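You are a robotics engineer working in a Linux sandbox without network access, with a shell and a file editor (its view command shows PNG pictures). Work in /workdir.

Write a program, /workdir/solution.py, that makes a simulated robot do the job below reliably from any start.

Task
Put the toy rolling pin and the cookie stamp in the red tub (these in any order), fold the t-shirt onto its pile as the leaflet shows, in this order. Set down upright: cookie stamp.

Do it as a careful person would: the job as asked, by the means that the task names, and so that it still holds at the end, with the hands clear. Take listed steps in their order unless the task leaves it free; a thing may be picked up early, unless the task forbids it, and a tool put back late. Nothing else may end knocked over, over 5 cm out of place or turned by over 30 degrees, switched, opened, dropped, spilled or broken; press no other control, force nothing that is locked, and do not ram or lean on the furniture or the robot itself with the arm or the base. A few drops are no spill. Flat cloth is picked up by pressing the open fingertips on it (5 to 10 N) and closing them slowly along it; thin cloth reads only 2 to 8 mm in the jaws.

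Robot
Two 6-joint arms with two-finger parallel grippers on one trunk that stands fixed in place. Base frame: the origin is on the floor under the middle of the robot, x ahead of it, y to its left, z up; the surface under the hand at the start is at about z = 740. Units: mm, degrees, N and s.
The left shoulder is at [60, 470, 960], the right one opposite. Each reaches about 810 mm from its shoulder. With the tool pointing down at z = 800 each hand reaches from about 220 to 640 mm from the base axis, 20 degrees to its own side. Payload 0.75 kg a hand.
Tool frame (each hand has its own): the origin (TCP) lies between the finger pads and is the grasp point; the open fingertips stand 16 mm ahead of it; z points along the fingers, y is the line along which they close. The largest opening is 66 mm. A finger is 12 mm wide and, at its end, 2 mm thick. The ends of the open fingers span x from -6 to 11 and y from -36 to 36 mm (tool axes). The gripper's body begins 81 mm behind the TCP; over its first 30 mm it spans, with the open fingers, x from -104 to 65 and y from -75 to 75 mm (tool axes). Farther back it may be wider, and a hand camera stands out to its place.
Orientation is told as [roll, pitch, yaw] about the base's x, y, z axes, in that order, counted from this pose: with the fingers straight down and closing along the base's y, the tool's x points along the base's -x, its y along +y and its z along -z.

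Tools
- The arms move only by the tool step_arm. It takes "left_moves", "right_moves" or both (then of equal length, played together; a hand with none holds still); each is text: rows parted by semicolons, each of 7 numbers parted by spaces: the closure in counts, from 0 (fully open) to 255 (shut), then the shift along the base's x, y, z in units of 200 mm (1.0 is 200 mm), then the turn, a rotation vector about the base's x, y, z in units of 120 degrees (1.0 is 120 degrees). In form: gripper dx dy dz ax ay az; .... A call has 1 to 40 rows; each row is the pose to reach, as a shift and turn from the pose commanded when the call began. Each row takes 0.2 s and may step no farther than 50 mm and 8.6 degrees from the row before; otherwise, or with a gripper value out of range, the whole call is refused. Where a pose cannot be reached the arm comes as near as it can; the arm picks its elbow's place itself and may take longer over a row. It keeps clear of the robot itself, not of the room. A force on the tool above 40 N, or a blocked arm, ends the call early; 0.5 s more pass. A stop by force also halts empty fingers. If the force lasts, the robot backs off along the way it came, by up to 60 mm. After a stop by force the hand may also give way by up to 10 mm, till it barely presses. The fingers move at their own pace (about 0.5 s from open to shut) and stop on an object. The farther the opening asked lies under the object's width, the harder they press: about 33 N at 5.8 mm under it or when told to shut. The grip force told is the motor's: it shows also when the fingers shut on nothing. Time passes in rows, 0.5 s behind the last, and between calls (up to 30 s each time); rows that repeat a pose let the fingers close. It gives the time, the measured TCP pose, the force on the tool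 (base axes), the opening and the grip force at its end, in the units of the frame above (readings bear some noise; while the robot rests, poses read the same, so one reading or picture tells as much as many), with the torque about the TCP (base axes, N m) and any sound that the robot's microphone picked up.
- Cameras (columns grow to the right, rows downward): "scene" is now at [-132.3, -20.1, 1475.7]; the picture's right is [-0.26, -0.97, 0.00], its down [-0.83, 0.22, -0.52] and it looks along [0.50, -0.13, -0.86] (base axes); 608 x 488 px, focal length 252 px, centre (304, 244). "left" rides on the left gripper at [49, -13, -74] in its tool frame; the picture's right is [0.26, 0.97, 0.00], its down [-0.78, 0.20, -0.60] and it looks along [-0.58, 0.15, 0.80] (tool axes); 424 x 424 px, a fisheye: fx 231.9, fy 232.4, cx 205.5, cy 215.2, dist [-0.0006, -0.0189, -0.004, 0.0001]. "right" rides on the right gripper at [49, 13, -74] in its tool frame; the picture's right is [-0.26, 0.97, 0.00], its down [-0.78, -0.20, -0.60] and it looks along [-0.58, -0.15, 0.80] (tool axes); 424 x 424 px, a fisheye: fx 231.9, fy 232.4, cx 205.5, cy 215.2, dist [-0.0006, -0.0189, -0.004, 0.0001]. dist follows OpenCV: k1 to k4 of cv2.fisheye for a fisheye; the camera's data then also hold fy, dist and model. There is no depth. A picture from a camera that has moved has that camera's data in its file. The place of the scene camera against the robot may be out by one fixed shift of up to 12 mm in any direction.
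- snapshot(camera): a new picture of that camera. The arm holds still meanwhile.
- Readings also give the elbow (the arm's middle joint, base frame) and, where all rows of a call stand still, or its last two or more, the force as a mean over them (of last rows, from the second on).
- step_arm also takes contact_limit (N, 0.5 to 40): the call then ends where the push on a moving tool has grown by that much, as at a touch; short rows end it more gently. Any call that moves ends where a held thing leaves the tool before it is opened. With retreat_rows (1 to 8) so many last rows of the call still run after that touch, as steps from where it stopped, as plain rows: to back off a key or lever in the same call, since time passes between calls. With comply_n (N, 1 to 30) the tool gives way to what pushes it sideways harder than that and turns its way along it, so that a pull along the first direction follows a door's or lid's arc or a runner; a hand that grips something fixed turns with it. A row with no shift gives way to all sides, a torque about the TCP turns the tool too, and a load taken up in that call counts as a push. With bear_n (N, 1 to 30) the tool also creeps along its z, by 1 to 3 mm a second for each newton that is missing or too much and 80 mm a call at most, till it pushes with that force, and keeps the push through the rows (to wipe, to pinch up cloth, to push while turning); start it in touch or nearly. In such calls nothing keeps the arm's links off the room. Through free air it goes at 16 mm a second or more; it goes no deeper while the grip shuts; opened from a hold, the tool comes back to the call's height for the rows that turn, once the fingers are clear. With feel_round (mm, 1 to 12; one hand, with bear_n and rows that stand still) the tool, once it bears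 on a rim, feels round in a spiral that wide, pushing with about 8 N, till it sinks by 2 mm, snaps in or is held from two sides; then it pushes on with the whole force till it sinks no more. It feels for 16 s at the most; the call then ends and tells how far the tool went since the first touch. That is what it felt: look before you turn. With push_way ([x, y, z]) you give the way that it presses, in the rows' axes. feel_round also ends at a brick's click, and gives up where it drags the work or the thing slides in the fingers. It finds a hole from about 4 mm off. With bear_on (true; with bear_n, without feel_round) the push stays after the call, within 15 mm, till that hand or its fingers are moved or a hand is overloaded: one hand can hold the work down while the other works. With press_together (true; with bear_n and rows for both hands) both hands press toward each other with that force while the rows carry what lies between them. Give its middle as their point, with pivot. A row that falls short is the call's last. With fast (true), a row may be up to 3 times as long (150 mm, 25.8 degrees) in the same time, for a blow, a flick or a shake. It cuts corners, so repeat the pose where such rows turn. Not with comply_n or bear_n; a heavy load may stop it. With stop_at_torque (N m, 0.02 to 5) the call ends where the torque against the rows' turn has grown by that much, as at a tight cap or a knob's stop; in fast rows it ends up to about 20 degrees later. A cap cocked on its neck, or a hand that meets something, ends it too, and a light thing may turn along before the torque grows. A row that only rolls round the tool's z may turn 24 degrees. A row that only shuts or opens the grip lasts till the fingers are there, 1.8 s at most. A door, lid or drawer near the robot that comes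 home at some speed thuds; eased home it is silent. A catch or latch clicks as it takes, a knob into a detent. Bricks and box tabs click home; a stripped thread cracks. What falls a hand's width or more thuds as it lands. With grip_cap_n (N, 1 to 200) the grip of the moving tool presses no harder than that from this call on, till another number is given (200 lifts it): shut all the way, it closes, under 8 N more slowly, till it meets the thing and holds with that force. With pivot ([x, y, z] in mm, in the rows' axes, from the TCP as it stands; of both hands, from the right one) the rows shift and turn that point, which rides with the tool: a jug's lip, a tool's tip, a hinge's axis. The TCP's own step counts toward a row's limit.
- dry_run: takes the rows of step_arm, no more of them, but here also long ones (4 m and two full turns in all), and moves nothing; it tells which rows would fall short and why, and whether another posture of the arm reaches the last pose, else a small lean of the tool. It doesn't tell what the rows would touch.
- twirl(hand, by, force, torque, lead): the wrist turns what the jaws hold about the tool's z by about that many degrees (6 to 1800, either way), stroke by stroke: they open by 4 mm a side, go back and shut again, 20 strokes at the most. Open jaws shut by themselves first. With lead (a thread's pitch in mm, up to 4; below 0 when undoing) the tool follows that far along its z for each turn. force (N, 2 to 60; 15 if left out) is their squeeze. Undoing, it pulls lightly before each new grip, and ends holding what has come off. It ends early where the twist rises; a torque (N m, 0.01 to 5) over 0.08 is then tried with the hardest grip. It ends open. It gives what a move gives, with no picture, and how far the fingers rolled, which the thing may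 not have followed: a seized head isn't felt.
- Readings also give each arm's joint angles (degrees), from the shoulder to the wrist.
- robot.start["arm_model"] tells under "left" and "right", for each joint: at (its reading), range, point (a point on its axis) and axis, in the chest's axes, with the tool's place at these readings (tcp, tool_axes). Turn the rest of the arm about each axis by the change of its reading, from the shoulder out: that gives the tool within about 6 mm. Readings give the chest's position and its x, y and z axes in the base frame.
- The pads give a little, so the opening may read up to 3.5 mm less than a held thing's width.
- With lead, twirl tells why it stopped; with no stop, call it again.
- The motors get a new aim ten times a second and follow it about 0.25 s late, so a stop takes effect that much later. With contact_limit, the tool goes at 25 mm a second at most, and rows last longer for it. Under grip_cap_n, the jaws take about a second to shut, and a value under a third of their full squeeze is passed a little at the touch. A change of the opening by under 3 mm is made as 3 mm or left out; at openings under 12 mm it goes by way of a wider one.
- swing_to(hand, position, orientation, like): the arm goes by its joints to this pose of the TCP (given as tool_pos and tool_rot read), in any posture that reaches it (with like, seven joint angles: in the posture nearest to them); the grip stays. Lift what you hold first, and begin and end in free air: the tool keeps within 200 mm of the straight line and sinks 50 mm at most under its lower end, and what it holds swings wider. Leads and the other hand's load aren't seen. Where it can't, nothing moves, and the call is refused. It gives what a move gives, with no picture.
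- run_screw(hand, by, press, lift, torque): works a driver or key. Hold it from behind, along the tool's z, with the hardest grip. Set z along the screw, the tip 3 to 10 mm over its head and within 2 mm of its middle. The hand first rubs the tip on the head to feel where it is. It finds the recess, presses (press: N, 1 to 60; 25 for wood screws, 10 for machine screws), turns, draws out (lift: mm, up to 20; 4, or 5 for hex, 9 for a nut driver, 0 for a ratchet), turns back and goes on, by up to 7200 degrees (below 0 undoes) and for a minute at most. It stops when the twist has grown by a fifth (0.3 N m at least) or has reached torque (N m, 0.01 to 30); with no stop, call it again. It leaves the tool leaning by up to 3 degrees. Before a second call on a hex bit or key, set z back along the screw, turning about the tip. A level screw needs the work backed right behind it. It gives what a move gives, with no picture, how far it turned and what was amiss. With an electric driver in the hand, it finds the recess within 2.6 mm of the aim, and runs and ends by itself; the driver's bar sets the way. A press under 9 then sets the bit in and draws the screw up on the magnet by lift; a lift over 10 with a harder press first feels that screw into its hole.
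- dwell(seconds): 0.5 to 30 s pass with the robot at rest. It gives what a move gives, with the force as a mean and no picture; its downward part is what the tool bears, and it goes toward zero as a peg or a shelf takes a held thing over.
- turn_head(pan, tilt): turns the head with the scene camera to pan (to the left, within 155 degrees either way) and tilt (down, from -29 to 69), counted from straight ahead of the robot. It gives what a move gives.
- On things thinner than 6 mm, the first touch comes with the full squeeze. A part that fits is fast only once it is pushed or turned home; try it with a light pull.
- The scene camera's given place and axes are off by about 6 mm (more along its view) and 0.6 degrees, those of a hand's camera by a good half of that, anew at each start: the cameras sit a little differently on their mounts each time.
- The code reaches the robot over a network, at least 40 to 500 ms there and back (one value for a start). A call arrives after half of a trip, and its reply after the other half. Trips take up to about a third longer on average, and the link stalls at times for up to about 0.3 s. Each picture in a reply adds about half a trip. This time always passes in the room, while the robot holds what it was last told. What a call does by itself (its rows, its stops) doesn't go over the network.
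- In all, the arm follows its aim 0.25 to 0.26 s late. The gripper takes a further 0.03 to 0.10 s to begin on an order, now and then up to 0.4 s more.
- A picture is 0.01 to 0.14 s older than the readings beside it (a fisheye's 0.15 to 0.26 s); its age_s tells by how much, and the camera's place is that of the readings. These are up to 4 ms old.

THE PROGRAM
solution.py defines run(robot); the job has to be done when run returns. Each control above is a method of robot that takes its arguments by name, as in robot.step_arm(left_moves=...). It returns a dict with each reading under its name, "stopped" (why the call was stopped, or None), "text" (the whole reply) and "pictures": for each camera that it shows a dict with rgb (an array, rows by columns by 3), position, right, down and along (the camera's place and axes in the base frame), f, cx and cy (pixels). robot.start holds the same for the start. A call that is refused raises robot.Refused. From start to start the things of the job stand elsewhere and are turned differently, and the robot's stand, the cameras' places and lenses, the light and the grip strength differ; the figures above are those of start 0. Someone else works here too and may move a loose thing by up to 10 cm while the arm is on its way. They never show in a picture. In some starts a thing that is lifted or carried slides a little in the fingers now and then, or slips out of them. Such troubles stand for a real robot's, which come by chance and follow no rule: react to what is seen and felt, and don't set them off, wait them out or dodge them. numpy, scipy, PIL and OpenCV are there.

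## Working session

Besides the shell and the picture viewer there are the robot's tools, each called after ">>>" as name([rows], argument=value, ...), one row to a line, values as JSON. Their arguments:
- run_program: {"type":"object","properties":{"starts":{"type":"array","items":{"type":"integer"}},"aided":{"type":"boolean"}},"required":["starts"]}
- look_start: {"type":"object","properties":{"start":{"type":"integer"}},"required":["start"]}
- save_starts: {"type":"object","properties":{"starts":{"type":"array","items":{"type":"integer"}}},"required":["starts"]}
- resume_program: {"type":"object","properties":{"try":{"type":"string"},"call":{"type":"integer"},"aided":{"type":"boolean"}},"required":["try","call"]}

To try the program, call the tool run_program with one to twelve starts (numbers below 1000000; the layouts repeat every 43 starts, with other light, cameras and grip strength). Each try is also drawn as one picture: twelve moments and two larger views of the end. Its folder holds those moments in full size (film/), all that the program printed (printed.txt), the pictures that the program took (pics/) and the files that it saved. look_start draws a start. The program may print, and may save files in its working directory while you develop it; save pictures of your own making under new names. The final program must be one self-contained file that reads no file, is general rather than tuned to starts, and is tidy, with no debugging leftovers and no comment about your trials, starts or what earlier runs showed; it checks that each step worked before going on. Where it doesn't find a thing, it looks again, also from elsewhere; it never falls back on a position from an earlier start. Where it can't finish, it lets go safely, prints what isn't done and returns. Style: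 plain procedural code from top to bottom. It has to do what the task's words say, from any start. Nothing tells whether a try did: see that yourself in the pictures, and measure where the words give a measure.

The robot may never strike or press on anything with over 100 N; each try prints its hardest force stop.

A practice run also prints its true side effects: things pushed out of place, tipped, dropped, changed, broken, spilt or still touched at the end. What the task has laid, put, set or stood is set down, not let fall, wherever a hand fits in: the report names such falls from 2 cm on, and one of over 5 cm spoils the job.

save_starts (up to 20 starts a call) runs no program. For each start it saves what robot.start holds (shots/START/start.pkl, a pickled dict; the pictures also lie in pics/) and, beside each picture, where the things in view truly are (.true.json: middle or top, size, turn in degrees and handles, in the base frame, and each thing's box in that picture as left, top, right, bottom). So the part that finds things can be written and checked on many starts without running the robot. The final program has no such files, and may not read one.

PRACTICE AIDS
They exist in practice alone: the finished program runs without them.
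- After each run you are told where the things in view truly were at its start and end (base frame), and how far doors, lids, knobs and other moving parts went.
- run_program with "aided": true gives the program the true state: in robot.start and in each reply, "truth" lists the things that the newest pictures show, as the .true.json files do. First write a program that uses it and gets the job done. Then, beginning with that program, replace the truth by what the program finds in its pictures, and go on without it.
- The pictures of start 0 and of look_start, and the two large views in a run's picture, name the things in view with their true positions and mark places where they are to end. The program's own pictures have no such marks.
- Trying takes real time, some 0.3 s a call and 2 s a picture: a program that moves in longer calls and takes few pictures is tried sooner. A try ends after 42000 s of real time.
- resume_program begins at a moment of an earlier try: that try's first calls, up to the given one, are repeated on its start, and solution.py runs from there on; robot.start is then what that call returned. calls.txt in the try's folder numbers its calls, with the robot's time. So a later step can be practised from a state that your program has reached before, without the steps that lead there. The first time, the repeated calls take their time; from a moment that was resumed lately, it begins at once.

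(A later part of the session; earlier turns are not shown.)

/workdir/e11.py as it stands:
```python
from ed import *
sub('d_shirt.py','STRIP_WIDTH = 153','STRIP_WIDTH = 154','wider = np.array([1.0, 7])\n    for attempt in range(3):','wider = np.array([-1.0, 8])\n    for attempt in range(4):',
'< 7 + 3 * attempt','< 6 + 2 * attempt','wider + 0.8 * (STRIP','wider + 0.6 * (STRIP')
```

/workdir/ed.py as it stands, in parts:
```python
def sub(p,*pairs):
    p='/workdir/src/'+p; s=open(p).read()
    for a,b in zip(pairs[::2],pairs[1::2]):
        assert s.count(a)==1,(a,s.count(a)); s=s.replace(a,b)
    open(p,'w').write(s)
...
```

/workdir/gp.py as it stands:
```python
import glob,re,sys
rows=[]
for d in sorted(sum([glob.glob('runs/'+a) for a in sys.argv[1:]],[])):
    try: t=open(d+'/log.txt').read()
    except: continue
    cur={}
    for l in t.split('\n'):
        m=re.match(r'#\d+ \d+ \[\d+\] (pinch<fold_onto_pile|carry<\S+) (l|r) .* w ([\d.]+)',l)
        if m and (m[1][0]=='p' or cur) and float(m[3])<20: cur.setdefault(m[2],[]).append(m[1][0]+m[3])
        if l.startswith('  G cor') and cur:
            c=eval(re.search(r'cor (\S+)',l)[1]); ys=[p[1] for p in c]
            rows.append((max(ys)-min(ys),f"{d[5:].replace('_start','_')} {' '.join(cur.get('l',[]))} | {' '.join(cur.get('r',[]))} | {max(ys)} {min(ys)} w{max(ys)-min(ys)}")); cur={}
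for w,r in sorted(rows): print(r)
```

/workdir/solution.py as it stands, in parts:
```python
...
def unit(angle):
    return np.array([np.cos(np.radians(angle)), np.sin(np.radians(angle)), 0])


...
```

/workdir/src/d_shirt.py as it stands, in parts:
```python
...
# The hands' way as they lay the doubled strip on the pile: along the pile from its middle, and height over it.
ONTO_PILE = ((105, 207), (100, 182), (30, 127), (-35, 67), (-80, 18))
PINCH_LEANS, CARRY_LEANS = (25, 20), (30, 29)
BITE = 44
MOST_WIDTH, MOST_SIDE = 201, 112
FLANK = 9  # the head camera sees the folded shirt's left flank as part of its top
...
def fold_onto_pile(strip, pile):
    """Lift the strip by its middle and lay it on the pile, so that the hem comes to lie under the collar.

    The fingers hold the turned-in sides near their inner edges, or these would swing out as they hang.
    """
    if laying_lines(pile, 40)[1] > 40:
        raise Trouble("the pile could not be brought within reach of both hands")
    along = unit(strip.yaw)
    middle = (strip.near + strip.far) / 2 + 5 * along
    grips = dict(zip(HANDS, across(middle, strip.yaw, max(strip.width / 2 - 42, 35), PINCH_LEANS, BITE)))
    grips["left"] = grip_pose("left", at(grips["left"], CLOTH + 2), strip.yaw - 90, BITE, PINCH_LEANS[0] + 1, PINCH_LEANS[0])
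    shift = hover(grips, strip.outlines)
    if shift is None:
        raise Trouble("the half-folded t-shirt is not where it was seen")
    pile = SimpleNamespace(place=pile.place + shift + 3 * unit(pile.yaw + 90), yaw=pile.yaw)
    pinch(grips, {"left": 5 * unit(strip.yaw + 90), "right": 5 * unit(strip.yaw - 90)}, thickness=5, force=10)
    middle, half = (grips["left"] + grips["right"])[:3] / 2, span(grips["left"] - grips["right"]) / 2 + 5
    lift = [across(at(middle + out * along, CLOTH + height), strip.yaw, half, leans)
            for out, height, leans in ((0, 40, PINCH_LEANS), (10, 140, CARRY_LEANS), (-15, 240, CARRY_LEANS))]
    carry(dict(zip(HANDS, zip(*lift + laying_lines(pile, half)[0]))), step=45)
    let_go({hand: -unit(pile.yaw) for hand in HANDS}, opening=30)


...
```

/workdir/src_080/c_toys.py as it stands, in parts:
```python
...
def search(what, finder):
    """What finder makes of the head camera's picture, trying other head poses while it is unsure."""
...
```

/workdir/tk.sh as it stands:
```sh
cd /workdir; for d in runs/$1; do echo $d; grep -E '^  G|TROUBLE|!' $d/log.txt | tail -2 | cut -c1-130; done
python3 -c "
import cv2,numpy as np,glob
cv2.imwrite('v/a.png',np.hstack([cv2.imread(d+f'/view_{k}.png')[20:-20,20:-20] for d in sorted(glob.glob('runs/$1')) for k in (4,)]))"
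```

>>> resume_program(try="081_start194", call=104, aided=true)

```text
start 194: the program ran to its end; ended at 231 s after 19 calls; force stops 0; side effects: kid pile was pushed out of place; picture: runs/096_start194/film.png
truly, at the start (base frame, mm): toy rolling pin middle [304.0, 53.0, 756.0], turned -83.0 degrees; kid tub top [505.0, 110.0, 744.0], turned -90.0 degrees; cookie stamp middle [483.0, 0.0, 771.0], turned -78.0 degrees; teal t-shirt middle [505.0, -240.0, 742.0], its own corners (two of the hem, then the upper outer ends) [[287.0, -107.0, 742.0], [314.0, -407.0, 743.0], [626.0, -460.0, 743.0], [586.0, -1.0, 743.0]], the middle of its top edge [684.0, -224.0, 742.0], 100% lying open; red tub middle [505.0, 110.0, 762.0], turned -90.0 degrees
truly, at the end (base frame, mm): toy rolling pin middle [508.0, 89.0, 760.0], turned 5.0 degrees; kid tub top [507.0, 103.0, 744.0], turned -90.0 degrees; cookie stamp middle [440.0, 114.0, 775.0], turned -72.0 degrees; teal t-shirt middle [348.0, -260.0, 795.0], its own corners (two of the hem, then the upper outer ends) [[416.0, -201.0, 794.0], [423.0, -261.0, 789.0], [381.0, -257.0, 792.0], [412.0, -291.0, 811.0]], the middle of its top edge [443.0, -228.0, 782.0], 27% lying open; hexagon cake middle [345.0, 510.0, 758.0], turned -90.0 degrees; jam tart middle [365.0, -815.0, 750.0], turned -90.0 degrees; low wooden block middle [450.0, 620.0, 753.0], turned -90.0 degrees; chocolate brownie middle [455.0, -815.0, 751.0], turned -95.0 degrees; honey bun middle [365.0, -900.0, 752.0], turned -90.0 degrees; cake square middle [455.0, -900.0, 752.0], turned -86.0 degrees; t-shirt leaflet middle [681.0, -711.0, 873.0], turned -81.0 degrees; folded yellow t-shirt middle [363.0, -264.0, 770.0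], turned -72.0 degrees; folded pink t-shirt middle [368.0, -265.0, 750.0], turned -74.0 degrees
truly, parts that move: white pastry box inner wall turns from 90 (shut) to 0 (open) degrees: 0 at the start, 0 to 0 on the way, 0 at the end; white pastry box wall top turns from 90 (shut) to 0 (open) degrees: -0 at the start, -0 to -0 on the way, -0 at the end; white pastry box front wall turns from 90 (shut) to 0 (open) degrees: -0 at the start, -0 to -0 on the way, -0 at the end
```

```bash
cd /workdir && python3 gp.py '09*'; grep -h -E '^  G cor|TROUBLE' runs/09*/log.txt | cut -c1-120; bash tk.sh '09*' >/dev/null
```

```text
094_54 p6.2 c5.3 | p6.7 c6.4 | 77 -75 w152
091_6 p7.1 c7.1 | p4.8 p6.8 c6.5 | 82 -83 w165
095_6 p5.4 c5.4 | p6.8 c6.1 | 85 -81 w166
096_194 p7.2 c6.5 | p6.7 c6.5 | 95 -76 w171
093_21 p8.4 c5.0 | p8.0 c7.6 | 80 -100 w180
090_10 p8.0 c7.2 | p6.5 c6.5 | 91 -96 w187
092_22 p7.8 c7.0 | p5.0 c4.8 | 94 -111 w205
  G cor [[-88,77],[-99,-75],[74,-96],[85,91]] hem [[73,33],[50,-28]] neck [84,7] top 816
  G cor [[-88,80],[-92,-83],[77,-67],[78,82]] hem [[79,15],[72,-26]] neck [86,10] top 822
  G cor [[-82,94],[-97,-83],[44,-111],[83,91]] hem [[98,19],[67,-40]] neck [86,-3] top 817
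  G cor [[-90,80],[-114,-64],[61,-100],[79,64]] hem [[50,31],[56,-68]] neck [69,-20] top 819
  G cor [[-88,77],[-107,-73],[81,-75],[76,77]] hem [[61,24],[66,-21]] neck [71,-1] top 820
  G cor [[-91,74],[-91,-81],[76,-75],[76,85]] hem [[89,17],[66,-27]] neck [80,2] top 823
  G cor [[-103,80],[-93,-76],[92,-46],[80,95]] hem [[70,44],[58,-16]] neck [87,10] top 818
```

```bash
cd /workdir && ls q; for d in runs/09*; do echo -n "${d:5} "; grep -E 'N folded|^  G u' $d/log.txt | tr -d '\n' | cut -c1-110; echo; done; python3 -c "
import cv2,numpy as np,glob
cv2.imwrite('v/a.png',np.hstack([cv2.resize(cv2.imread(d+'/view_4.png')[20:-20,20:-20],None,fx=.7,fy=.7,interpolation=cv2.INTER_AREA) for d in sorted(glob.glob('runs/09*'))]))"
```

```text
090_start10   N folded -13 160 385  G u [-104,90] l [80,81,86,93] r [-84,-91,-100,-104]

091_start6   N folded -14 156 384  G u [-96,100] l [86,83,84,85] r [-85,-79,-89,-89]

092_start22   N folded -5 170 387  G u [-101,103] l [101,94,100,103] r [-89,-97,-100,-94]

093_start21   N folded -14 156 394  G u [-112,79] l [87,79,79,70] r [-89,-101,-110,-108]

094_start54   N folded -16 156 390  G u [-108,87] l [81,78,85,87] r [-77,-79,-81,-80]

095_start6   N folded -13 157 383  G u [-94,98] l [77,78,82,87] r [-82,-82,-81,-81]

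096_start194   N folded -4 157 392  G u [-105,100] l [93,99,96,100] r [-83,-75,-71,-71]
```

View /workdir/v/a.png

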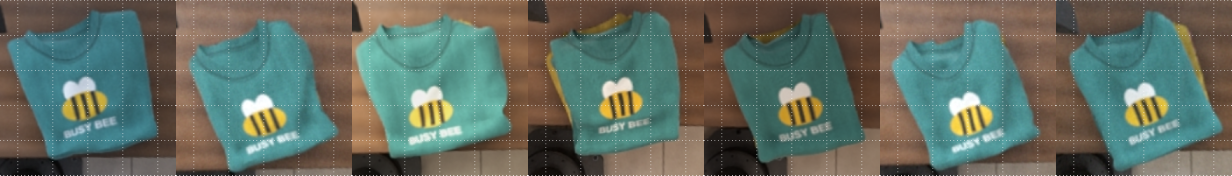

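```bash
cd /workdir && cat > ce.py <<'E'
import glob,re,sys,numpy as np
for a in sys.argv[1:]:
    R=[]
    for d in sum([glob.glob('runs/'+x) for x in a.split(',')],[]):
        t=open(d+'/log.txt').read(); m=re.search(r'G cor (\S+) hem (\S+) neck (\S+) top (\d+)',t); u=re.search(r'G u (\S+)',t)
        if not m: continue
        c,h,n=(np.array(eval(m[i])) for i in(1,2,3)); R.append([c[:,0].min(),c[:,0].max(),h[:,0].max(),n[0],n[1],c[:,1].max(),c[:,1].min(),int(m[4]),*eval(u[1])])
    R=np.array(R); print(a,len(R),'near far hem neckx necky l r top u0 u1\n',R.mean(0).round(),'\n',R.std(0).round())
E
python3 ce.py '049*,050*,066*' '09*'
```

```text
049*,050*,066* 31 near far hem neckx necky l r top u0 u1
 [-95.  89.  82.  88.  -2.  88. -87. 818. -99.  98.] 
 [ 8.  6. 12.  6. 11.  9. 10.  3.  6.  6.]
09* 7 near far hem neckx necky l r top u0 u1
 [-100.   82.   76.   80.    1.   86.  -89.  819. -103.   94.] 
 [ 8.  5. 13.  7. 10.  7. 13.  2.  6.  8.]
```

```bash
cd /workdir && python3 - <<'E'
from ed import *
sub('d_shirt.py','BITE = 44\n',"BITE = 54  # the jaws' opening for the strip; from a smaller pleat its lowest plies slip out\n",
'((105, 207), (100, 182), (30, 127), (-35, 67), (-80, 18))','((105, 203), (100, 177), (33, 124), (-31, 66), (-75, 18))',
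'max(strip.width / 2 - 42, 35)','max(strip.width - 121, 35)',
'"right": 5 * unit(strip.yaw - 90)}, thickness=5, force=10)','"right": 7 * unit(strip.yaw - 90)}, thickness=5.6, force=10)')
E
./mk.sh final; ls q; awk 'length>128' solution.py; grep -c harness solution.py; cat src/c_toys.py; sed -n '/^def search/,/^def /p' solution.py | head -5
```

```text
0
# ---------------------------------------------------------------- toys
# middle, grip and carry are heights over the toy's foot and the table; spot is its place in the tub.

TOYS = {
    "cookie stamp": SimpleNamespace(shape=STAMP, middle=31, grip=34, carry=56, width=29, radius=70, twist=0, spot=(-64, 16, 0)),
    "rolling pin": SimpleNamespace(shape=PIN, middle=16, grip=7, carry=78, width=31, radius=100, twist=90, spot=(4, -15, 4)),
}
PADS_BEHIND_TIPS = 7
GRIP_LEAN = 13
PROPPED_RISE = 12  # of the pin's middle, when one handle rests on the tub's rim
TUB_SHEEN = 16  # the paleness that light on the tub's floor may have
GOOD_FIT = 0.6


def search(what, finder):
    """What finder makes of the head camera's picture, trying other head poses while it is unsure."""
    park(*HANDS)
    for pan, tilt in (None, None), (-15, 50), (5, 55), (-35, 55), (-15, 62):
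        if pan is not None:
            state.reply = state.robot.turn_head(pan=pan, tilt=tilt)
        found = finder(look("scene"))
        if found is not None and found.fit > GOOD_FIT:
            return found
    raise Trouble(f"the {what} is not to be seen")


def find_tub():
    return search("red tub", lambda camera: match(camera, redness(camera), TUB, at((500, 150), TUB_RIM), 0, 300, 90, 150))


def find_toy(name, tub):
    toy, middle = TOYS[name], at(tub.place - (60, 60, 0), TABLE + TOYS[name].middle)
    return search(name, lambda camera: match(camera, paleness(camera), toy.shape, middle, 0, 240, toy.twist, toy.radius))


def holds(toy):
    return -10 < gap("left") - toy.width < 5


def close_on(toy):
    """Shut the jaws and tell whether the toy is between them."""
    closing = [way(opening=toy.width + 8), way(opening=toy.width - 2), way(opening=0), way()]
    if not move({"left": closing}, touching=True):
        move({"left": closing[2:]}, touching=True)
    return holds(toy)


def pick(toy, found, opening):
    """Look at the toy from close by, grip it and tell whether it is in the jaws."""
    for _ in range(3):
        outward = bearing("left", found.place)
        yaw = outward + 20 + wrap(found.yaw - outward - 20, 180) if toy.twist else outward
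        grip = found.place + (toy.grip - toy.middle) * UP
        over = grip + 50 * UP - 15 * unit(yaw)
        move({"left": [way(at(over, TABLE + 130), yaw, 10 * unit(yaw), opening), way(over)]})
        camera = look("left")
        seen = match(camera, paleness(camera), toy.shape, found.place, found.yaw, 45, toy.twist / 4, toy.radius)
        if seen.fit < GOOD_FIT:
            return False
        moved, found = span(seen.place - found.place), seen
        if moved < 20:
            break
    yaw += wrap(found.yaw - yaw, 180) if toy.twist else 0
    grip = at(found.place + PADS_BEHIND_TIPS * unit(yaw), grip[2])
    if move({"left": [way(grip + 40 * UP, yaw, GRIP_LEAN * unit(yaw)), way(grip)]}, step=20) and close_on(toy):
        return True
    move({"left": [way(opening=opening), way(), way(here("left") + 80 * UP)]})
    return False


def spot_in(tub, toy):
    along, across, yaw = toy.spot
    return at(tub.place + along * unit(tub.yaw) + across * unit(tub.yaw + 90), TUB_FLOOR + toy.middle), tub.yaw + yaw


def hide_toy(camera, toy, place, yaw):
    for part in toy.shape:
        hide(camera, place + 1.05 * part @ turn(yaw * UP).T)


def tub_past_hand(toy, tub):
    """Where the head camera sees the tub, past the hand and the toy in it, and whether the stamp is at its spot there."""
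    camera, pose, stamp = look("scene"), read_pose("left"), TOYS["cookie stamp"]
    tcp, axes = tool_frame(pose)
    hide(camera, tcp + GRIPPER_BODY @ axes.T)
    hide_fingers(camera, "left")
    hide_toy(camera, toy, pose[:3] - PADS_BEHIND_TIPS * unit(pose[3]) + (toy.middle - toy.grip) * UP, pose[3])
    tub = match(camera, redness(camera), TUB, tub.place, tub.yaw, 130, 40, 150)
    spot = spot_in(tub, stamp)[0]
    seen = match(camera, paleness(camera), stamp.shape, spot, 0, 30, 0, stamp.radius)
    return tub, seen.fit > 0.45 and span(seen.place - spot) < 25


def carry_to_tub(toy, tub):
    """Bring the held toy over the tub, following that if it has been moved.

    Gives the tub as last seen, and whether the stamp was at its spot in it.
    """
    height, onward, stamp_at_spot = TABLE + toy.carry + toy.grip, 0, False
    for _ in range(5):
        spot, yaw = spot_in(tub, toy)
        yaw = yaw if toy.twist else bearing("left", spot)
        lifted = way(at(here("left"), height), 0.75 * state.pose["left"][3] + 0.25 * yaw)
        move({"left": [lifted, way(at(spot + onward * unit(0), height), yaw, GRIP_LEAN * unit(yaw))]}, step=30)
        if not holds(toy):
            break
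        seen, stamp_at_spot = tub_past_hand(toy, tub)
        if seen.fit < GOOD_FIT:
            onward = 80  # the gripper covers a tub that lies farther off
        elif span(seen.place - tub.place) > 20:
            tub, onward = seen, 0
        else:
            break
    return tub, stamp_at_spot


def set_down(low, yaw):
    """Bring the fingertips over this point and lower them to it; false if they were stopped."""
    over = way(at(low, here("left")[2]), yaw, GRIP_LEAN * unit(yaw))
    return move({"left": [over, way(low + 12 * UP)]}, step=15) and go("left", low, step=5, touching=True)


def release(toy):
    move({"left": [way(opening=toy.width + 11), way(), way(at(here("left"), TUB_RIM + 50))]}, step=25)


def set_in_tub(toy, tub):
    """Set the toy that is held over the tub down in it; false if that did not work."""
    spot, yaw, height = spot_in(tub, toy)[0], state.pose["left"][3], here("left")[2]
    spot += PADS_BEHIND_TIPS * unit(yaw)
    for share in 0, 0.2, 0.4:
        if share:
            go("left", at(here("left"), height), step=15)
        arrived = set_down(at(spot + share * (tub.place - spot), TUB_FLOOR + toy.grip - 2), yaw)
        if arrived or not holds(toy):
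            break
    arrived = arrived and holds(toy)
    release(toy)
    return arrived


def look_in_tub():
    """The tub as the empty hand sees it, and the toys in it, each marked if it has to be set anew."""
    tub = find_tub()
    for _ in range(3):
        over = at(tub.place - 55 * unit(tub.yaw), TUB_RIM + 60)
        move({"left": [way(over + 50 * UP, tub.yaw, 0, OPEN), way(over)]})
        camera, expected = look("left"), tub
        tub = match(camera, redness(camera), TUB, tub.place, tub.yaw, 130, 30, 150)
        if tub.fit < GOOD_FIT:
            tub = find_tub()
        elif span(tub.place - expected.place) < 35:
            break
    inside, pale = {}, paleness(camera)
    for name, toy in reversed(TOYS.items()):
        spot, yaw = spot_in(tub, toy)
        for along in 0, 65, 130:
            seen = match(camera, pale, toy.shape, spot + along * unit(tub.yaw), yaw, 45, toy.twist / 4, toy.radius)
            seen.fit *= plan_view(camera, pale, seen.place, 4, 2).mean() > TUB_SHEEN
            if seen.fit > GOOD_FIT or toy.twist:
                break
        seen.astray = (abs((seen.place - spot) @ unit(tub.yaw)) if toy.twist else span(seen.place - spot)) > 22
        if toy.twist and seen.astray:
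            seen.place[2] += PROPPED_RISE
        if seen.fit > GOOD_FIT and abs((seen.place - tub.place) @ unit(tub.yaw + 90)) < 45:
            inside[name] = seen
            hide_toy(camera, toy, seen.place, seen.yaw)
    if len(inside) == len(TOYS):
        inside["cookie stamp"].astray = False
    return tub, inside


def put_toys_in_tub():
    placed = set()
    for attempt in range(10):
        tub, inside = look_in_tub()
        wanting = [name for name in TOYS if name not in placed or name not in inside or inside[name].astray]
        if not wanting:
            return tub
        name = max(wanting, key=lambda name: name in inside)
        toy = TOYS[name]
        found, opening = (inside[name], toy.width + 14) if name in inside else (find_toy(name, tub), 58)
        placed.discard(name)
        if not pick(toy, found, opening):
            continue
        picked_at, picked_yaw = here("left"), state.pose["left"][3]
        tub, stamp_at_spot = carry_to_tub(toy, tub)
        if not holds(toy):
            continue
        if name == "rolling pin" and name not in inside and not stamp_at_spot and attempt < 4:
            set_down(picked_at, picked_yaw)  # the stamp has been moved into the pin's way and is seen to first
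            release(toy)
        elif set_in_tub(toy, tub):
            placed.add(name)
    raise Trouble("the toys could not be set in the tub")


def search(what, finder):
    """What finder makes of the head camera's picture, trying other head poses while it is unsure."""
    park(*HANDS)
    for pan, tilt in (None, None), (-15, 50), (5, 55), (-35, 55), (-15, 62):
        if pan is not None:
```

>>> run_program(starts=[216,220,221,223,225,229,232,236,237,240,242,244], aided=false)

```text
start 216: the program ran to its end; ended at 243 s after 127 calls; force stops 0; side effects: none; picture: runs/097_start216/film.png
truly, at the start (base frame, mm): toy rolling pin middle [272.0, 189.0, 756.0], turned -98.0 degrees; kid tub top [455.0, 260.0, 744.0], turned -90.0 degrees; cookie stamp middle [387.0, 145.0, 771.0], turned -105.0 degrees; teal t-shirt middle [455.0, -89.0, 742.0], its own corners (two of the hem, then the upper outer ends) [[237.0, 43.0, 742.0], [264.0, -257.0, 743.0], [576.0, -310.0, 743.0], [535.0, 149.0, 743.0]], the middle of its top edge [634.0, -74.0, 742.0], 100% lying open; red tub middle [455.0, 260.0, 762.0], turned -90.0 degrees; folded yellow t-shirt middle [384.0, -456.0, 770.0], turned -81.0 degrees; folded pink t-shirt middle [388.0, -447.0, 750.0], turned -83.0 degrees
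truly, at the end (base frame, mm): toy rolling pin middle [451.0, 241.0, 760.0], turned 4.0 degrees; kid tub top [454.0, 256.0, 744.0], turned -90.0 degrees; cookie stamp middle [394.0, 275.0, 775.0], turned -92.0 degrees; teal t-shirt middle [383.0, -452.0, 796.0], its own corners (two of the hem, then the upper outer ends) [[465.0, -447.0, 789.0], [467.0, -494.0, 788.0], [417.0, -462.0, 797.0], [439.0, -494.0, 805.0]], the middle of its top edge [476.0, -420.0, 792.0], 26% lying open; jam tart middle [315.0, -665.0, 750.0], turned -90.0 degrees; chocolate brownie middle [405.0, -665.0, 751.0], turned -95.0 degrees; honey bun middle [315.0, -750.0, 752.0], turned -90.0 degrees; cake square middle [405.0, -750.0, 752.0], turned -86.0 degrees; folded yellow t-shirt middle [392.0, -449.0, 770.0], turned -83.0 degrees; folded pink t-shirt middle [396.0, -449.0, 750.0], turned -83.0 degrees; hexagon cake middle [295.0, 660.0, 758.0], turned -90.0 degrees; red tub middle [454.0, 256.0, 762.0], turned -90.0 degrees; white pastry box inner wall middle [390.0, -852.0, 741.0], turned to 0.0 degrees (shut 90.0, open 0.0); white pastry box wall top middle [390.0, -879.0, 741.0], turned to -0.0 degrees (shut 90.0, open 0.0); birthday candle middle [424.0, 720.0, 775.0], turned -90.0 degrees; white pastry box right front ear middle [284.0, -906.0, 741.0], turned to -0.0 degrees (shut 90.0, open 0.0)
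truly, parts that move: white pastry box inner wall turns from 90 (shut) to 0 (open) degrees: 0 at the start, 0 to 0 on the way, 0 at the end; white pastry box wall top turns from 90 (shut) to 0 (open) degrees: -0 at the start, -0 to -0 on the way, -0 at the end; white pastry box right front ear turns from 90 (shut) to 0 (open) degrees: -0 at the start, -0 to -0 on the way, -0 at the end; white pastry box front wall turns from 90 (shut) to 0 (open) degrees: -0 at the start, -0 to -0 on the way, -0 at the end; white pastry box left front ear turns from 90 (shut) to 0 (open) degrees: -0 at the start, -0 to -0 on the way, -0 at the end

start 220: the program ran to its end; ended at 127 s after 80 calls; force stops 0; side effects: kid tub was pushed out of place; picture: runs/097_start220/film.png
truly, at the start (base frame, mm): toy rolling pin middle [355.0, 86.0, 756.0], turned -82.0 degrees; kid tub top [555.0, 160.0, 744.0], turned -90.0 degrees; cookie stamp middle [492.0, 11.0, 771.0], turned -60.0 degrees; teal t-shirt middle [555.0, -189.0, 742.0], its own corners (two of the hem, then the upper outer ends) [[337.0, -57.0, 742.0], [364.0, -357.0, 743.0], [676.0, -410.0, 743.0], [635.0, 49.0, 743.0]], the middle of its top edge [734.0, -174.0, 742.0], 100% lying open; red tub middle [555.0, 160.0, 762.0], turned -90.0 degrees; hexagon cake middle [395.0, 560.0, 758.0], turned -90.0 degrees; folded yellow t-shirt middle [491.0, -555.0, 770.0], turned -83.0 degrees; folded pink t-shirt middle [497.0, -546.0, 750.0], turned -85.0 degrees
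truly, at the end (base frame, mm): toy rolling pin middle [351.0, 70.0, 756.0], turned 99.0 degrees; kid tub top [804.0, 358.0, 744.0], turned -24.0 degrees; cookie stamp middle [769.0, 302.0, 775.0], turned 20.0 degrees; teal t-shirt middle [555.0, -189.0, 742.0], its own corners (two of the hem, then the upper outer ends) [[337.0, -57.0, 742.0], [364.0, -357.0, 743.0], [676.0, -410.0, 743.0], [635.0, 49.0, 743.0]], the middle of its top edge [734.0, -174.0, 742.0], 100% lying open; hexagon cake middle [395.0, 560.0, 758.0], turned -90.0 degrees; folded yellow t-shirt middle [491.0, -555.0, 770.0], turned -83.0 degrees; jam tart middle [415.0, -765.0, 750.0], turned -90.0 degrees; folded pink t-shirt middle [497.0, -546.0, 750.0], turned -85.0 degrees; hexagon cake middle [395.0, 650.0, 758.0], turned -90.0 degrees; chocolate brownie middle [505.0, -765.0, 751.0], turned -95.0 degrees; honey bun middle [415.0, -850.0, 752.0], turned -90.0 degrees; cake square middle [505.0, -850.0, 752.0], turned -86.0 degrees; low wooden block middle [500.0, 670.0, 753.0], turned -90.0 degrees
Not done: put the toys in the tub; fold the t-shirt onto its pile (the rolling pin is not to be seen).

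start 221: the program ran to its end; ended at 340 s after 134 calls; force stops 0; side effects: none; picture: runs/097_start221/film.png
truly, at the start (base frame, mm): toy rolling pin middle [342.0, 103.0, 756.0], turned -90.0 degrees; kid tub top [505.0, 210.0, 744.0], turned -90.0 degrees; cookie stamp middle [452.0, 52.0, 771.0], turned -78.0 degrees; teal t-shirt middle [505.0, -140.0, 742.0], its own corners (two of the hem, then the upper outer ends) [[287.0, -7.0, 742.0], [314.0, -307.0, 743.0], [626.0, -360.0, 743.0], [586.0, 99.0, 743.0]], the middle of its top edge [684.0, -124.0, 742.0], 100% lying open; red tub middle [505.0, 210.0, 762.0], turned -90.0 degrees; folded yellow t-shirt middle [431.0, -462.0, 770.0], turned -110.0 degrees; folded pink t-shirt middle [434.0, -460.0, 750.0], turned -112.0 degrees
truly, at the end (base frame, mm): toy rolling pin middle [507.0, 198.0, 760.0], turned 4.0 degrees; kid tub top [505.0, 210.0, 744.0], turned -90.0 degrees; cookie stamp middle [440.0, 227.0, 775.0], turned -63.0 degrees; teal t-shirt middle [418.0, -444.0, 796.0], its own corners (two of the hem, then the upper outer ends) [[487.0, -416.0, 794.0], [498.0, -468.0, 788.0], [455.0, -425.0, 793.0], [450.0, -503.0, 810.0]], the middle of its top edge [512.0, -454.0, 782.0], 26% lying open; jam tart middle [365.0, -715.0, 750.0], turned -90.0 degrees; hexagon cake middle [345.0, 610.0, 758.0], turned -90.0 degrees; chocolate brownie middle [455.0, -715.0, 751.0], turned -95.0 degrees; folded yellow t-shirt middle [427.0, -448.0, 770.0], turned -96.0 degrees; honey bun middle [365.0, -800.0, 752.0], turned -90.0 degrees; folded pink t-shirt middle [431.0, -454.0, 750.0], turned -96.0 degrees; cake square middle [455.0, -800.0, 752.0], turned -86.0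 degrees; hexagon cake middle [345.0, 700.0, 758.0], turned -90.0 degrees; red tub middle [505.0, 210.0, 762.0], turned -90.0 degrees; low wooden block middle [450.0, 720.0, 753.0], turned -90.0 degrees; white pastry box inner wall middle [440.0, -902.0, 741.0], turned to 0.0 degrees (shut 90.0, open 0.0); white pastry box wall top middle [440.0, -929.0, 741.0], turned to -0.0 degrees (shut 90.0, open 0.0)
truly, parts that move: white pastry box inner wall turns from 90 (shut) to 0 (open) degrees: 0 at the start, 0 to 0 on the way, 0 at the end; white pastry box right front ear turns from 90 (shut) to 0 (open) degrees: -0 at the start, -0 to -0 on the way, -0 at the end; white pastry box wall top turns from 90 (shut) to 0 (open) degrees: -0 at the start, -0 to -0 on the way, -0 at the end; white pastry box front wall turns from 90 (shut) to 0 (open) degrees: -0 at the start, -0 to -0 on the way, -0 at the end

start 223: the program ran to its end; ended at 308 s after 143 calls; force stops 0; side effects: none; picture: runs/097_start223/film.png
truly, at the start (base frame, mm): toy rolling pin middle [320.0, 84.0, 756.0], turned -79.0 degrees; kid tub top [505.0, 210.0, 744.0], turned -90.0 degrees; cookie stamp middle [463.0, 95.0, 771.0], turned -94.0 degrees; teal t-shirt middle [505.0, -139.0, 742.0], its own corners (two of the hem, then the upper outer ends) [[287.0, -7.0, 742.0], [314.0, -307.0, 743.0], [626.0, -360.0, 743.0], [585.0, 99.0, 743.0]], the middle of its top edge [684.0, -124.0, 742.0], 100% lying open; red tub middle [505.0, 210.0, 762.0], turned -90.0 degrees
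truly, at the end (base frame, mm): toy rolling pin middle [508.0, 190.0, 760.0], turned 4.0 degrees; kid tub top [505.0, 206.0, 744.0], turned -90.0 degrees; cookie stamp middle [437.0, 222.0, 775.0], turned -83.0 degrees; teal t-shirt middle [450.0, -529.0, 798.0], its own corners (two of the hem, then the upper outer ends) [[512.0, -530.0, 784.0], [518.0, -553.0, 791.0], [493.0, -504.0, 797.0], [491.0, -586.0, 810.0]], the middle of its top edge [530.0, -538.0, 783.0], 25% lying open; jam tart middle [365.0, -715.0, 750.0], turned -90.0 degrees; folded yellow t-shirt middle [459.0, -543.0, 770.0], turned -100.0 degrees; hexagon cake middle [345.0, 610.0, 758.0], turned -90.0 degrees; chocolate brownie middle [455.0, -715.0, 751.0], turned -95.0 degrees; folded pink t-shirt middle [462.0, -547.0, 750.0], turned -99.0 degrees; honey bun middle [365.0, -800.0, 752.0], turned -90.0 degrees; cake square middle [455.0, -800.0, 752.0], turned -86.0 degrees; hexagon cake middle [345.0, 700.0, 758.0], turned -90.0 degrees; red tub middle [505.0, 206.0, 762.0], turned -90.0 degrees; low wooden block middle [450.0, 720.0, 753.0], turned -90.0 degrees; white pastry box inner wall middle [440.0, -901.0, 741.0], turned to 0.0 degrees (shut 90.0, open 0.0); white pastry box right front ear middle [334.0, -956.0, 741.0], turned to -0.0 degrees (shut 90.0, open 0.0)
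truly, parts that move: white pastry box inner wall turns from 90 (shut) to 0 (open) degrees: 0 at the start, 0 to 0 on the way, 0 at the end; white pastry box right front ear turns from 90 (shut) to 0 (open) degrees: -0 at the start, -0 to -0 on the way, -0 at the end; white pastry box wall top turns from 90 (shut) to 0 (open) degrees: -0 at the start, -0 to -0 on the way, -0 at the end; white pastry box front wall turns from 90 (shut) to 0 (open) degrees: -0 at the start, -0 to -0 on the way, -0 at the end

start 225: the program ran to its end; ended at 327 s after 161 calls; force stops 0; side effects: none; picture: runs/097_start225/film.png
truly, at the start (base frame, mm): toy rolling pin middle [327.0, 166.0, 756.0], turned 119.0 degrees; kid tub top [505.0, 160.0, 744.0], turned -90.0 degrees; cookie stamp middle [368.0, 19.0, 771.0], turned -51.0 degrees; teal t-shirt middle [505.0, -190.0, 742.0], its own corners (two of the hem, then the upper outer ends) [[287.0, -57.0, 742.0], [314.0, -357.0, 743.0], [626.0, -410.0, 743.0], [586.0, 49.0, 743.0]], the middle of its top edge [684.0, -174.0, 742.0], 100% lying open; red tub middle [505.0, 160.0, 762.0], turned -90.0 degrees
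truly, at the end (base frame, mm): toy rolling pin middle [513.0, 150.0, 760.0], turned -174.0 degrees; kid tub top [508.0, 152.0, 744.0], turned -90.0 degrees; cookie stamp middle [444.0, 174.0, 775.0], turned -32.0 degrees; teal t-shirt middle [412.0, -590.0, 797.0], its own corners (two of the hem, then the upper outer ends) [[503.0, -567.0, 787.0], [490.0, -621.0, 793.0], [462.0, -635.0, 794.0], [473.0, -610.0, 810.0]], the middle of its top edge [506.0, -588.0, 787.0], 27% lying open; folded yellow t-shirt middle [413.0, -587.0, 770.0], turned -89.0 degrees; hexagon cake middle [345.0, 560.0, 758.0], turned -90.0 degrees; folded pink t-shirt middle [419.0, -590.0, 750.0], turned -89.0 degrees; jam tart middle [365.0, -765.0, 750.0], turned -90.0 degrees; hexagon cake middle [345.0, 650.0, 758.0], turned -90.0 degrees; chocolate brownie middle [455.0, -765.0, 751.0], turned -95.0 degrees; honey bun middle [365.0, -850.0, 752.0], turned -90.0 degrees; low wooden block middle [450.0, 670.0, 753.0], turned -90.0 degrees; cake square middle [455.0, -850.0, 752.0], turned -86.0 degrees; red tub middle [508.0, 152.0, 762.0], turned -90.0 degrees; white pastry box inner wall middle [440.0, -952.0, 741.0], turned to 0.0 degrees (shut 90.0, open 0.0); t-shirt leaflet middle [706.0, -704.0, 873.0], turned -86.0 degrees
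truly, parts that move: white pastry box inner wall turns from 90 (shut) to 0 (open) degrees: 0 at the start, 0 to 0 on the way, 0 at the end; white pastry box wall top turns from 90 (shut) to 0 (open) degrees: -0 at the start, -0 to -0 on the way, -0 at the end; white pastry box front wall turns from 90 (shut) to 0 (open) degrees: -0 at the start, -0 to -0 on the way, -0 at the end; white pastry box right front ear turns from 90 (shut) to 0 (open) degrees: -0 at the start, -0 to -0 on the way, -0 at the end

start 229: the program ran to its end; ended at 321 s after 152 calls; force stops 0; side effects: none; picture: runs/097_start229/film.png
truly, at the start (base frame, mm): toy rolling pin middle [358.0, 68.0, 756.0], turned -94.0 degrees; kid tub top [555.0, 160.0, 744.0], turned -90.0 degrees; cookie stamp middle [478.0, 38.0, 771.0], turned -86.0 degrees; teal t-shirt middle [555.0, -190.0, 742.0], its own corners (two of the hem, then the upper outer ends) [[337.0, -57.0, 742.0], [364.0, -357.0, 743.0], [676.0, -410.0, 743.0], [636.0, 49.0, 743.0]], the middle of its top edge [734.0, -174.0, 742.0], 100% lying open; red tub middle [555.0, 160.0, 762.0], turned -90.0 degrees; folded yellow t-shirt middle [486.0, -588.0, 770.0], turned -84.0 degrees; folded pink t-shirt middle [491.0, -581.0, 750.0], turned -87.0 degrees
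truly, at the end (base frame, mm): toy rolling pin middle [558.0, 148.0, 760.0], turned 4.0 degrees; kid tub top [555.0, 160.0, 744.0], turned -90.0 degrees; cookie stamp middle [490.0, 178.0, 775.0], turned -75.0 degrees; teal t-shirt middle [467.0, -585.0, 796.0], its own corners (two of the hem, then the upper outer ends) [[549.0, -552.0, 789.0], [551.0, -590.0, 788.0], [498.0, -576.0, 796.0], [520.0, -626.0, 801.0]], the middle of its top edge [560.0, -574.0, 783.0], 25% lying open; hexagon cake middle [395.0, 560.0, 758.0], turned -90.0 degrees; folded yellow t-shirt middle [481.0, -583.0, 770.0], turned -81.0 degrees; jam tart middle [415.0, -765.0, 750.0], turned -90.0 degrees; folded pink t-shirt middle [486.0, -582.0, 750.0], turned -80.0 degrees; hexagon cake middle [395.0, 650.0, 758.0], turned -90.0 degrees; chocolate brownie middle [505.0, -765.0, 751.0], turned -95.0 degrees; honey bun middle [415.0, -850.0, 752.0], turned -90.0 degrees; low wooden block middle [500.0, 670.0, 753.0], turned -90.0 degrees; cake square middle [505.0, -850.0, 752.0], turned -86.0 degrees
truly, parts that move: white pastry box inner wall turns from 90 (shut) to 0 (open) degrees: 0 at the start, 0 to 0 on the way, 0 at the end; white pastry box wall top turns from 90 (shut) to 0 (open) degrees: -0 at the start, -0 to -0 on the way, -0 at the end; white pastry box front wall turns from 90 (shut) to 0 (open) degrees: -0 at the start, -0 to -0 on the way, -0 at the end

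start 232: the program ran to its end; ended at 330 s after 153 calls; force stops 0; side effects: none; picture: runs/097_start232/film.png
truly, at the start (base frame, mm): toy rolling pin middle [316.0, 63.0, 756.0], turned -97.0 degrees; kid tub top [505.0, 110.0, 744.0], turned -90.0 degrees; cookie stamp middle [397.0, -10.0, 771.0], turned -102.0 degrees; teal t-shirt middle [505.0, -240.0, 742.0], its own corners (two of the hem, then the upper outer ends) [[287.0, -107.0, 742.0], [314.0, -407.0, 743.0], [626.0, -460.0, 743.0], [586.0, -1.0, 743.0]], the middle of its top edge [684.0, -224.0, 742.0], 100% lying open; red tub middle [505.0, 110.0, 762.0], turned -90.0 degrees
truly, at the end (base frame, mm): toy rolling pin middle [507.0, 97.0, 760.0], turned 3.0 degrees; kid tub top [505.0, 109.0, 744.0], turned -90.0 degrees; cookie stamp middle [443.0, 127.0, 775.0], turned -89.0 degrees; teal t-shirt middle [416.0, -608.0, 797.0], its own corners (two of the hem, then the upper outer ends) [[514.0, -591.0, 792.0], [483.0, -623.0, 792.0], [453.0, -620.0, 800.0], [449.0, -668.0, 804.0]], the middle of its top edge [504.0, -613.0, 782.0], 26% lying open; hexagon cake middle [345.0, 510.0, 758.0], turned -90.0 degrees; folded yellow t-shirt middle [421.0, -611.0, 770.0], turned -95.0 degrees; folded pink t-shirt middle [426.0, -616.0, 750.0], turned -95.0 degrees; hexagon cake middle [345.0, 600.0, 758.0], turned -90.0 degrees; birthday candle middle [474.0, 570.0, 775.0], turned -90.0 degrees; jam tart middle [365.0, -815.0, 750.0], turned -90.0 degrees; low wooden block middle [450.0, 620.0, 753.0], turned -90.0 degrees; chocolate brownie middle [455.0, -815.0, 751.0], turned -95.0 degrees; honey bun middle [365.0, -900.0, 752.0], turned -90.0 degrees; cake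 square middle [455.0, -900.0, 752.0], turned -86.0 degrees
truly, parts that move: white pastry box inner wall turns from 90 (shut) to 0 (open) degrees: 0 at the start, 0 to 0 on the way, 0 at the end; white pastry box wall top turns from 90 (shut) to 0 (open) degrees: -0 at the start, -0 to -0 on the way, -0 at the end

start 236: the program ran to its end; ended at 338 s after 151 calls; force stops 0; side effects: none; picture: runs/097_start236/film.png
truly, at the start (base frame, mm): toy rolling pin middle [382.0, 135.0, 756.0], turned -76.0 degrees; kid tub top [555.0, 110.0, 744.0], turned -90.0 degrees; cookie stamp middle [438.0, 3.0, 771.0], turned -82.0 degrees; teal t-shirt middle [555.0, -240.0, 742.0], its own corners (two of the hem, then the upper outer ends) [[337.0, -107.0, 742.0], [364.0, -407.0, 743.0], [676.0, -460.0, 743.0], [636.0, -1.0, 743.0]], the middle of its top edge [734.0, -224.0, 742.0], 100% lying open; red tub middle [555.0, 110.0, 762.0], turned -90.0 degrees
truly, at the end (base frame, mm): toy rolling pin middle [560.0, 98.0, 760.0], turned 5.0 degrees; kid tub top [555.0, 110.0, 744.0], turned -90.0 degrees; cookie stamp middle [490.0, 128.0, 775.0], turned -69.0 degrees; teal t-shirt middle [493.0, -588.0, 796.0], its own corners (two of the hem, then the upper outer ends) [[577.0, -597.0, 795.0], [587.0, -627.0, 789.0], [520.0, -545.0, 797.0], [506.0, -656.0, 804.0]], the middle of its top edge [577.0, -627.0, 805.0], 25% lying open; hexagon cake middle [395.0, 510.0, 758.0], turned -90.0 degrees; folded yellow t-shirt middle [496.0, -586.0, 770.0], turned -103.0 degrees; hexagon cake middle [395.0, 600.0, 758.0], turned -90.0 degrees; folded pink t-shirt middle [498.0, -591.0, 750.0], turned -103.0 degrees; jam tart middle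 [415.0, -815.0, 750.0], turned -90.0 degrees; birthday candle middle [524.0, 570.0, 775.0], turned -90.0 degrees; birthday candle middle [524.0, 620.0, 775.0], turned -90.0 degrees; low wooden block middle [500.0, 620.0, 753.0], turned -90.0 degrees; chocolate brownie middle [505.0, -815.0, 751.0], turned -95.0 degrees; honey bun middle [415.0, -900.0, 752.0], turned -90.0 degrees; cake square middle [505.0, -900.0, 752.0], turned -86.0 degrees
truly, parts that move: white pastry box inner wall turns from 90 (shut) to 0 (open) degrees: 0 at the start, 0 to 0 on the way, 0 at the end; white pastry box front wall turns from 90 (shut) to 0 (open) degrees: -0 at the start, -0 to -0 on the way, -0 at the end

start 237: the program ran to its end; ended at 373 s after 155 calls; force stops 0; side effects: none; picture: runs/097_start237/film.png
truly, at the start (base frame, mm): toy rolling pin middle [304.0, 53.0, 756.0], turned -83.0 degrees; kid tub top [505.0, 110.0, 744.0], turned -90.0 degrees; cookie stamp middle [483.0, 0.0, 771.0], turned -78.0 degrees; teal t-shirt middle [505.0, -240.0, 742.0], its own corners (two of the hem, then the upper outer ends) [[287.0, -107.0, 742.0], [314.0, -407.0, 743.0], [626.0, -460.0, 743.0], [586.0, -1.0, 743.0]], the middle of its top edge [684.0, -224.0, 742.0], 100% lying open; red tub middle [505.0, 110.0, 762.0], turned -90.0 degrees; hexagon cake middle [345.0, 510.0, 758.0], turned -90.0 degrees
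truly, at the end (base frame, mm): toy rolling pin middle [502.0, 88.0, 760.0], turned 4.0 degrees; kid tub top [505.0, 103.0, 744.0], turned -89.0 degrees; cookie stamp middle [441.0, 120.0, 775.0], turned -71.0 degrees; teal t-shirt middle [392.0, -627.0, 794.0], its own corners (two of the hem, then the upper outer ends) [[462.0, -617.0, 786.0], [464.0, -680.0, 792.0], [431.0, -624.0, 787.0], [454.0, -664.0, 796.0]], the middle of its top edge [485.0, -638.0, 784.0], 28% lying open; folded yellow t-shirt middle [403.0, -628.0, 770.0], turned -100.0 degrees; hexagon cake middle [345.0, 510.0, 758.0], turned -90.0 degrees; folded pink t-shirt middle [406.0, -633.0, 750.0], turned -100.0 degrees; hexagon cake middle [345.0, 600.0, 758.0], turned -90.0 degrees; jam tart middle [365.0, -815.0, 750.0], turned -90.0 degrees; low wooden block middle [450.0, 620.0, 753.0], turned -90.0 degrees; chocolate brownie middle [455.0, -815.0, 751.0], turned -95.0 degrees; honey bun middle [365.0, -900.0, 752.0], turned -90.0 degrees; cake square middle [455.0, -900.0, 752.0], turned -86.0 degrees; t-shirt leaflet middle [681.0, -711.0, 873.0], turned -81.0 degrees
truly, parts that move: white pastry box inner wall turns from 90 (shut) to 0 (open) degrees: 0 at the start, 0 to 0 on the way, 0 at the end; white pastry box wall top turns from 90 (shut) to 0 (open) degrees: -0 at the start, -0 to -0 on the way, -0 at the end; white pastry box front wall turns from 90 (shut) to 0 (open) degrees: -0 at the start, -0 to -0 on the way, -0 at the end

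start 240: the program ran to its end; ended at 313 s after 148 calls; force stops 0; side effects: none; picture: runs/097_start240/film.png
truly, at the start (base frame, mm): toy rolling pin middle [356.0, 86.0, 756.0], turned -78.0 degrees; kid tub top [555.0, 160.0, 744.0], turned -90.0 degrees; cookie stamp middle [444.0, 9.0, 771.0], turned -102.0 degrees; teal t-shirt middle [555.0, -190.0, 742.0], its own corners (two of the hem, then the upper outer ends) [[337.0, -57.0, 742.0], [364.0, -357.0, 743.0], [676.0, -410.0, 743.0], [636.0, 49.0, 743.0]], the middle of its top edge [734.0, -174.0, 742.0], 100% lying open; red tub middle [555.0, 160.0, 762.0], turned -90.0 degrees
truly, at the end (base frame, mm): toy rolling pin middle [557.0, 143.0, 760.0], turned 5.0 degrees; kid tub top [555.0, 157.0, 744.0], turned -90.0 degrees; cookie stamp middle [494.0, 175.0, 775.0], turned -86.0 degrees; teal t-shirt middle [488.0, -547.0, 796.0], its own corners (two of the hem, then the upper outer ends) [[558.0, -550.0, 789.0], [547.0, -574.0, 792.0], [541.0, -567.0, 795.0], [538.0, -600.0, 805.0]], the middle of its top edge [591.0, -553.0, 782.0], 29% lying open; hexagon cake middle [395.0, 560.0, 758.0], turned -90.0 degrees; jam tart middle [415.0, -765.0, 750.0], turned -90.0 degrees; folded yellow t-shirt middle [499.0, -550.0, 770.0], turned -102.0 degrees; hexagon cake middle [395.0, 650.0, 758.0], turned -90.0 degrees; folded pink t-shirt middle [503.0, -555.0, 750.0], turned -102.0 degrees; chocolate brownie middle [505.0, -765.0, 751.0], turned -95.0 degrees; honey bun middle [415.0, -850.0, 752.0], turned -90.0 degrees; low wooden block middle [500.0, 670.0, 753.0], turned -90.0 degrees; cake square middle [505.0, -850.0, 752.0], turned -86.0 degrees
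truly, parts that move: white pastry box inner wall turns from 90 (shut) to 0 (open) degrees: 0 at the start, 0 to 0 on the way, 0 at the end; white pastry box wall top turns from 90 (shut) to 0 (open) degrees: -0 at the start, -0 to -0 on the way, -0 at the end; white pastry box front wall turns from 90 (shut) to 0 (open) degrees: -0 at the start, -0 to -0 on the way, -0 at the end

start 242: the program ran to its end; ended at 480 s after 219 calls; force stops 0; side effects: none; picture: runs/097_start242/film.png
truly, at the start (base frame, mm): toy rolling pin middle [357.0, 127.0, 756.0], turned -95.0 degrees; kid tub top [555.0, 160.0, 744.0], turned -90.0 degrees; cookie stamp middle [508.0, 2.0, 771.0], turned -89.0 degrees; teal t-shirt middle [555.0, -190.0, 742.0], its own corners (two of the hem, then the upper outer ends) [[337.0, -57.0, 742.0], [364.0, -357.0, 743.0], [676.0, -410.0, 743.0], [636.0, 49.0, 743.0]], the middle of its top edge [734.0, -174.0, 742.0], 100% lying open; red tub middle [555.0, 160.0, 762.0], turned -90.0 degrees
truly, at the end (base frame, mm): toy rolling pin middle [552.0, 137.0, 760.0], turned 3.0 degrees; kid tub top [555.0, 152.0, 744.0], turned -90.0 degrees; cookie stamp middle [487.0, 169.0, 775.0], turned -79.0 degrees; teal t-shirt middle [474.0, -64.0, 746.0], its own corners (two of the hem, then the upper outer ends) [[294.0, 12.0, 733.0], [298.0, -38.0, 708.0], [568.0, -19.0, 741.0], [566.0, -153.0, 755.0]], the middle of its top edge [642.0, -111.0, 742.0], 49% lying open; hexagon cake middle [395.0, 560.0, 758.0], turned -90.0 degrees; jam tart middle [415.0, -765.0, 750.0], turned -90.0 degrees; folded yellow t-shirt middle [537.0, -572.0, 770.0], turned -64.0 degrees; hexagon cake middle [395.0, 650.0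, 758.0], turned -90.0 degrees; chocolate brownie middle [505.0, -765.0, 751.0], turned -95.0 degrees; folded pink t-shirt middle [538.0, -563.0, 750.0], turned -67.0 degrees; honey bun middle [415.0, -850.0, 752.0], turned -90.0 degrees; birthday candle middle [524.0, 620.0, 775.0], turned -90.0 degrees; cake square middle [505.0, -850.0, 752.0], turned -86.0 degrees; birthday candle middle [524.0, 670.0, 775.0], turned -90.0 degrees; low wooden block middle [500.0, 670.0, 753.0], turned -90.0 degrees; white pastry box inner wall middle [490.0, -952.0, 741.0], turned to 0.0 degrees (shut 90.0, open 0.0)
truly, parts that move: white pastry box inner wall turns from 90 (shut) to 0 (open) degrees: 0 at the start, 0 to 0 on the way, 0 at the end; white pastry box wall top turns from 90 (shut) to 0 (open) degrees: -0 at the start, -0 to -0 on the way, -0 at the end; white pastry box front wall turns from 90 (shut) to 0 (open) degrees: -0 at the start, -0 to -0 on the way, -0 at the end
Not done: fold the t-shirt onto its pile (the pile could not be brought within reach of both hands).

start 244: the program ran to its end; ended at 401 s after 165 calls; force stops 0; side effects: none; picture: runs/097_start244/film.png
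truly, at the start (base frame, mm): toy rolling pin middle [347.0, 122.0, 756.0], turned -91.0 degrees; kid tub top [555.0, 160.0, 744.0], turned -90.0 degrees; cookie stamp middle [417.0, -14.0, 771.0], turned -85.0 degrees; teal t-shirt middle [555.0, -190.0, 742.0], its own corners (two of the hem, then the upper outer ends) [[337.0, -57.0, 742.0], [364.0, -357.0, 743.0], [676.0, -410.0, 743.0], [636.0, 49.0, 743.0]], the middle of its top edge [734.0, -174.0, 742.0], 100% lying open; red tub middle [555.0, 160.0, 762.0], turned -90.0 degrees
truly, at the end (base frame, mm): toy rolling pin middle [561.0, 148.0, 760.0], turned 5.0 degrees; kid tub top [556.0, 160.0, 744.0], turned -90.0 degrees; cookie stamp middle [491.0, 173.0, 775.0], turned -65.0 degrees; teal t-shirt middle [492.0, -561.0, 795.0], its own corners (two of the hem, then the upper outer ends) [[573.0, -549.0, 787.0], [568.0, -591.0, 788.0], [529.0, -564.0, 790.0], [518.0, -626.0, 803.0]], the middle of its top edge [582.0, -600.0, 782.0], 27% lying open; hexagon cake middle [395.0, 560.0, 758.0], turned -90.0 degrees; jam tart middle [415.0, -765.0, 750.0], turned -90.0 degrees; folded yellow t-shirt middle [505.0, -565.0, 770.0], turned -104.0 degrees; folded pink t-shirt middle [508.0, -571.0, 750.0], turned -103.0 degrees; hexagon cake middle [395.0, 650.0, 758.0], turned -90.0 degrees; chocolate brownie middle [505.0, -765.0, 751.0], turned -95.0 degrees; honey bun middle [415.0, -850.0, 752.0], turned -90.0 degrees; low wooden block middle [500.0, 670.0, 753.0], turned -90.0 degrees; cake square middle [505.0, -850.0, 752.0], turned -86.0 degrees
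truly, parts that move: white pastry box inner wall turns from 90 (shut) to 0 (open) degrees: 0 at the start, 0 to 0 on the way, 0 at the end; white pastry box wall top turns from 90 (shut) to 0 (open) degrees: -0 at the start, -0 to -0 on the way, -0 at the end; white pastry box front wall turns from 90 (shut) to 0 (open) degrees: -0 at the start, -0 to -0 on the way, -0 at the end
```

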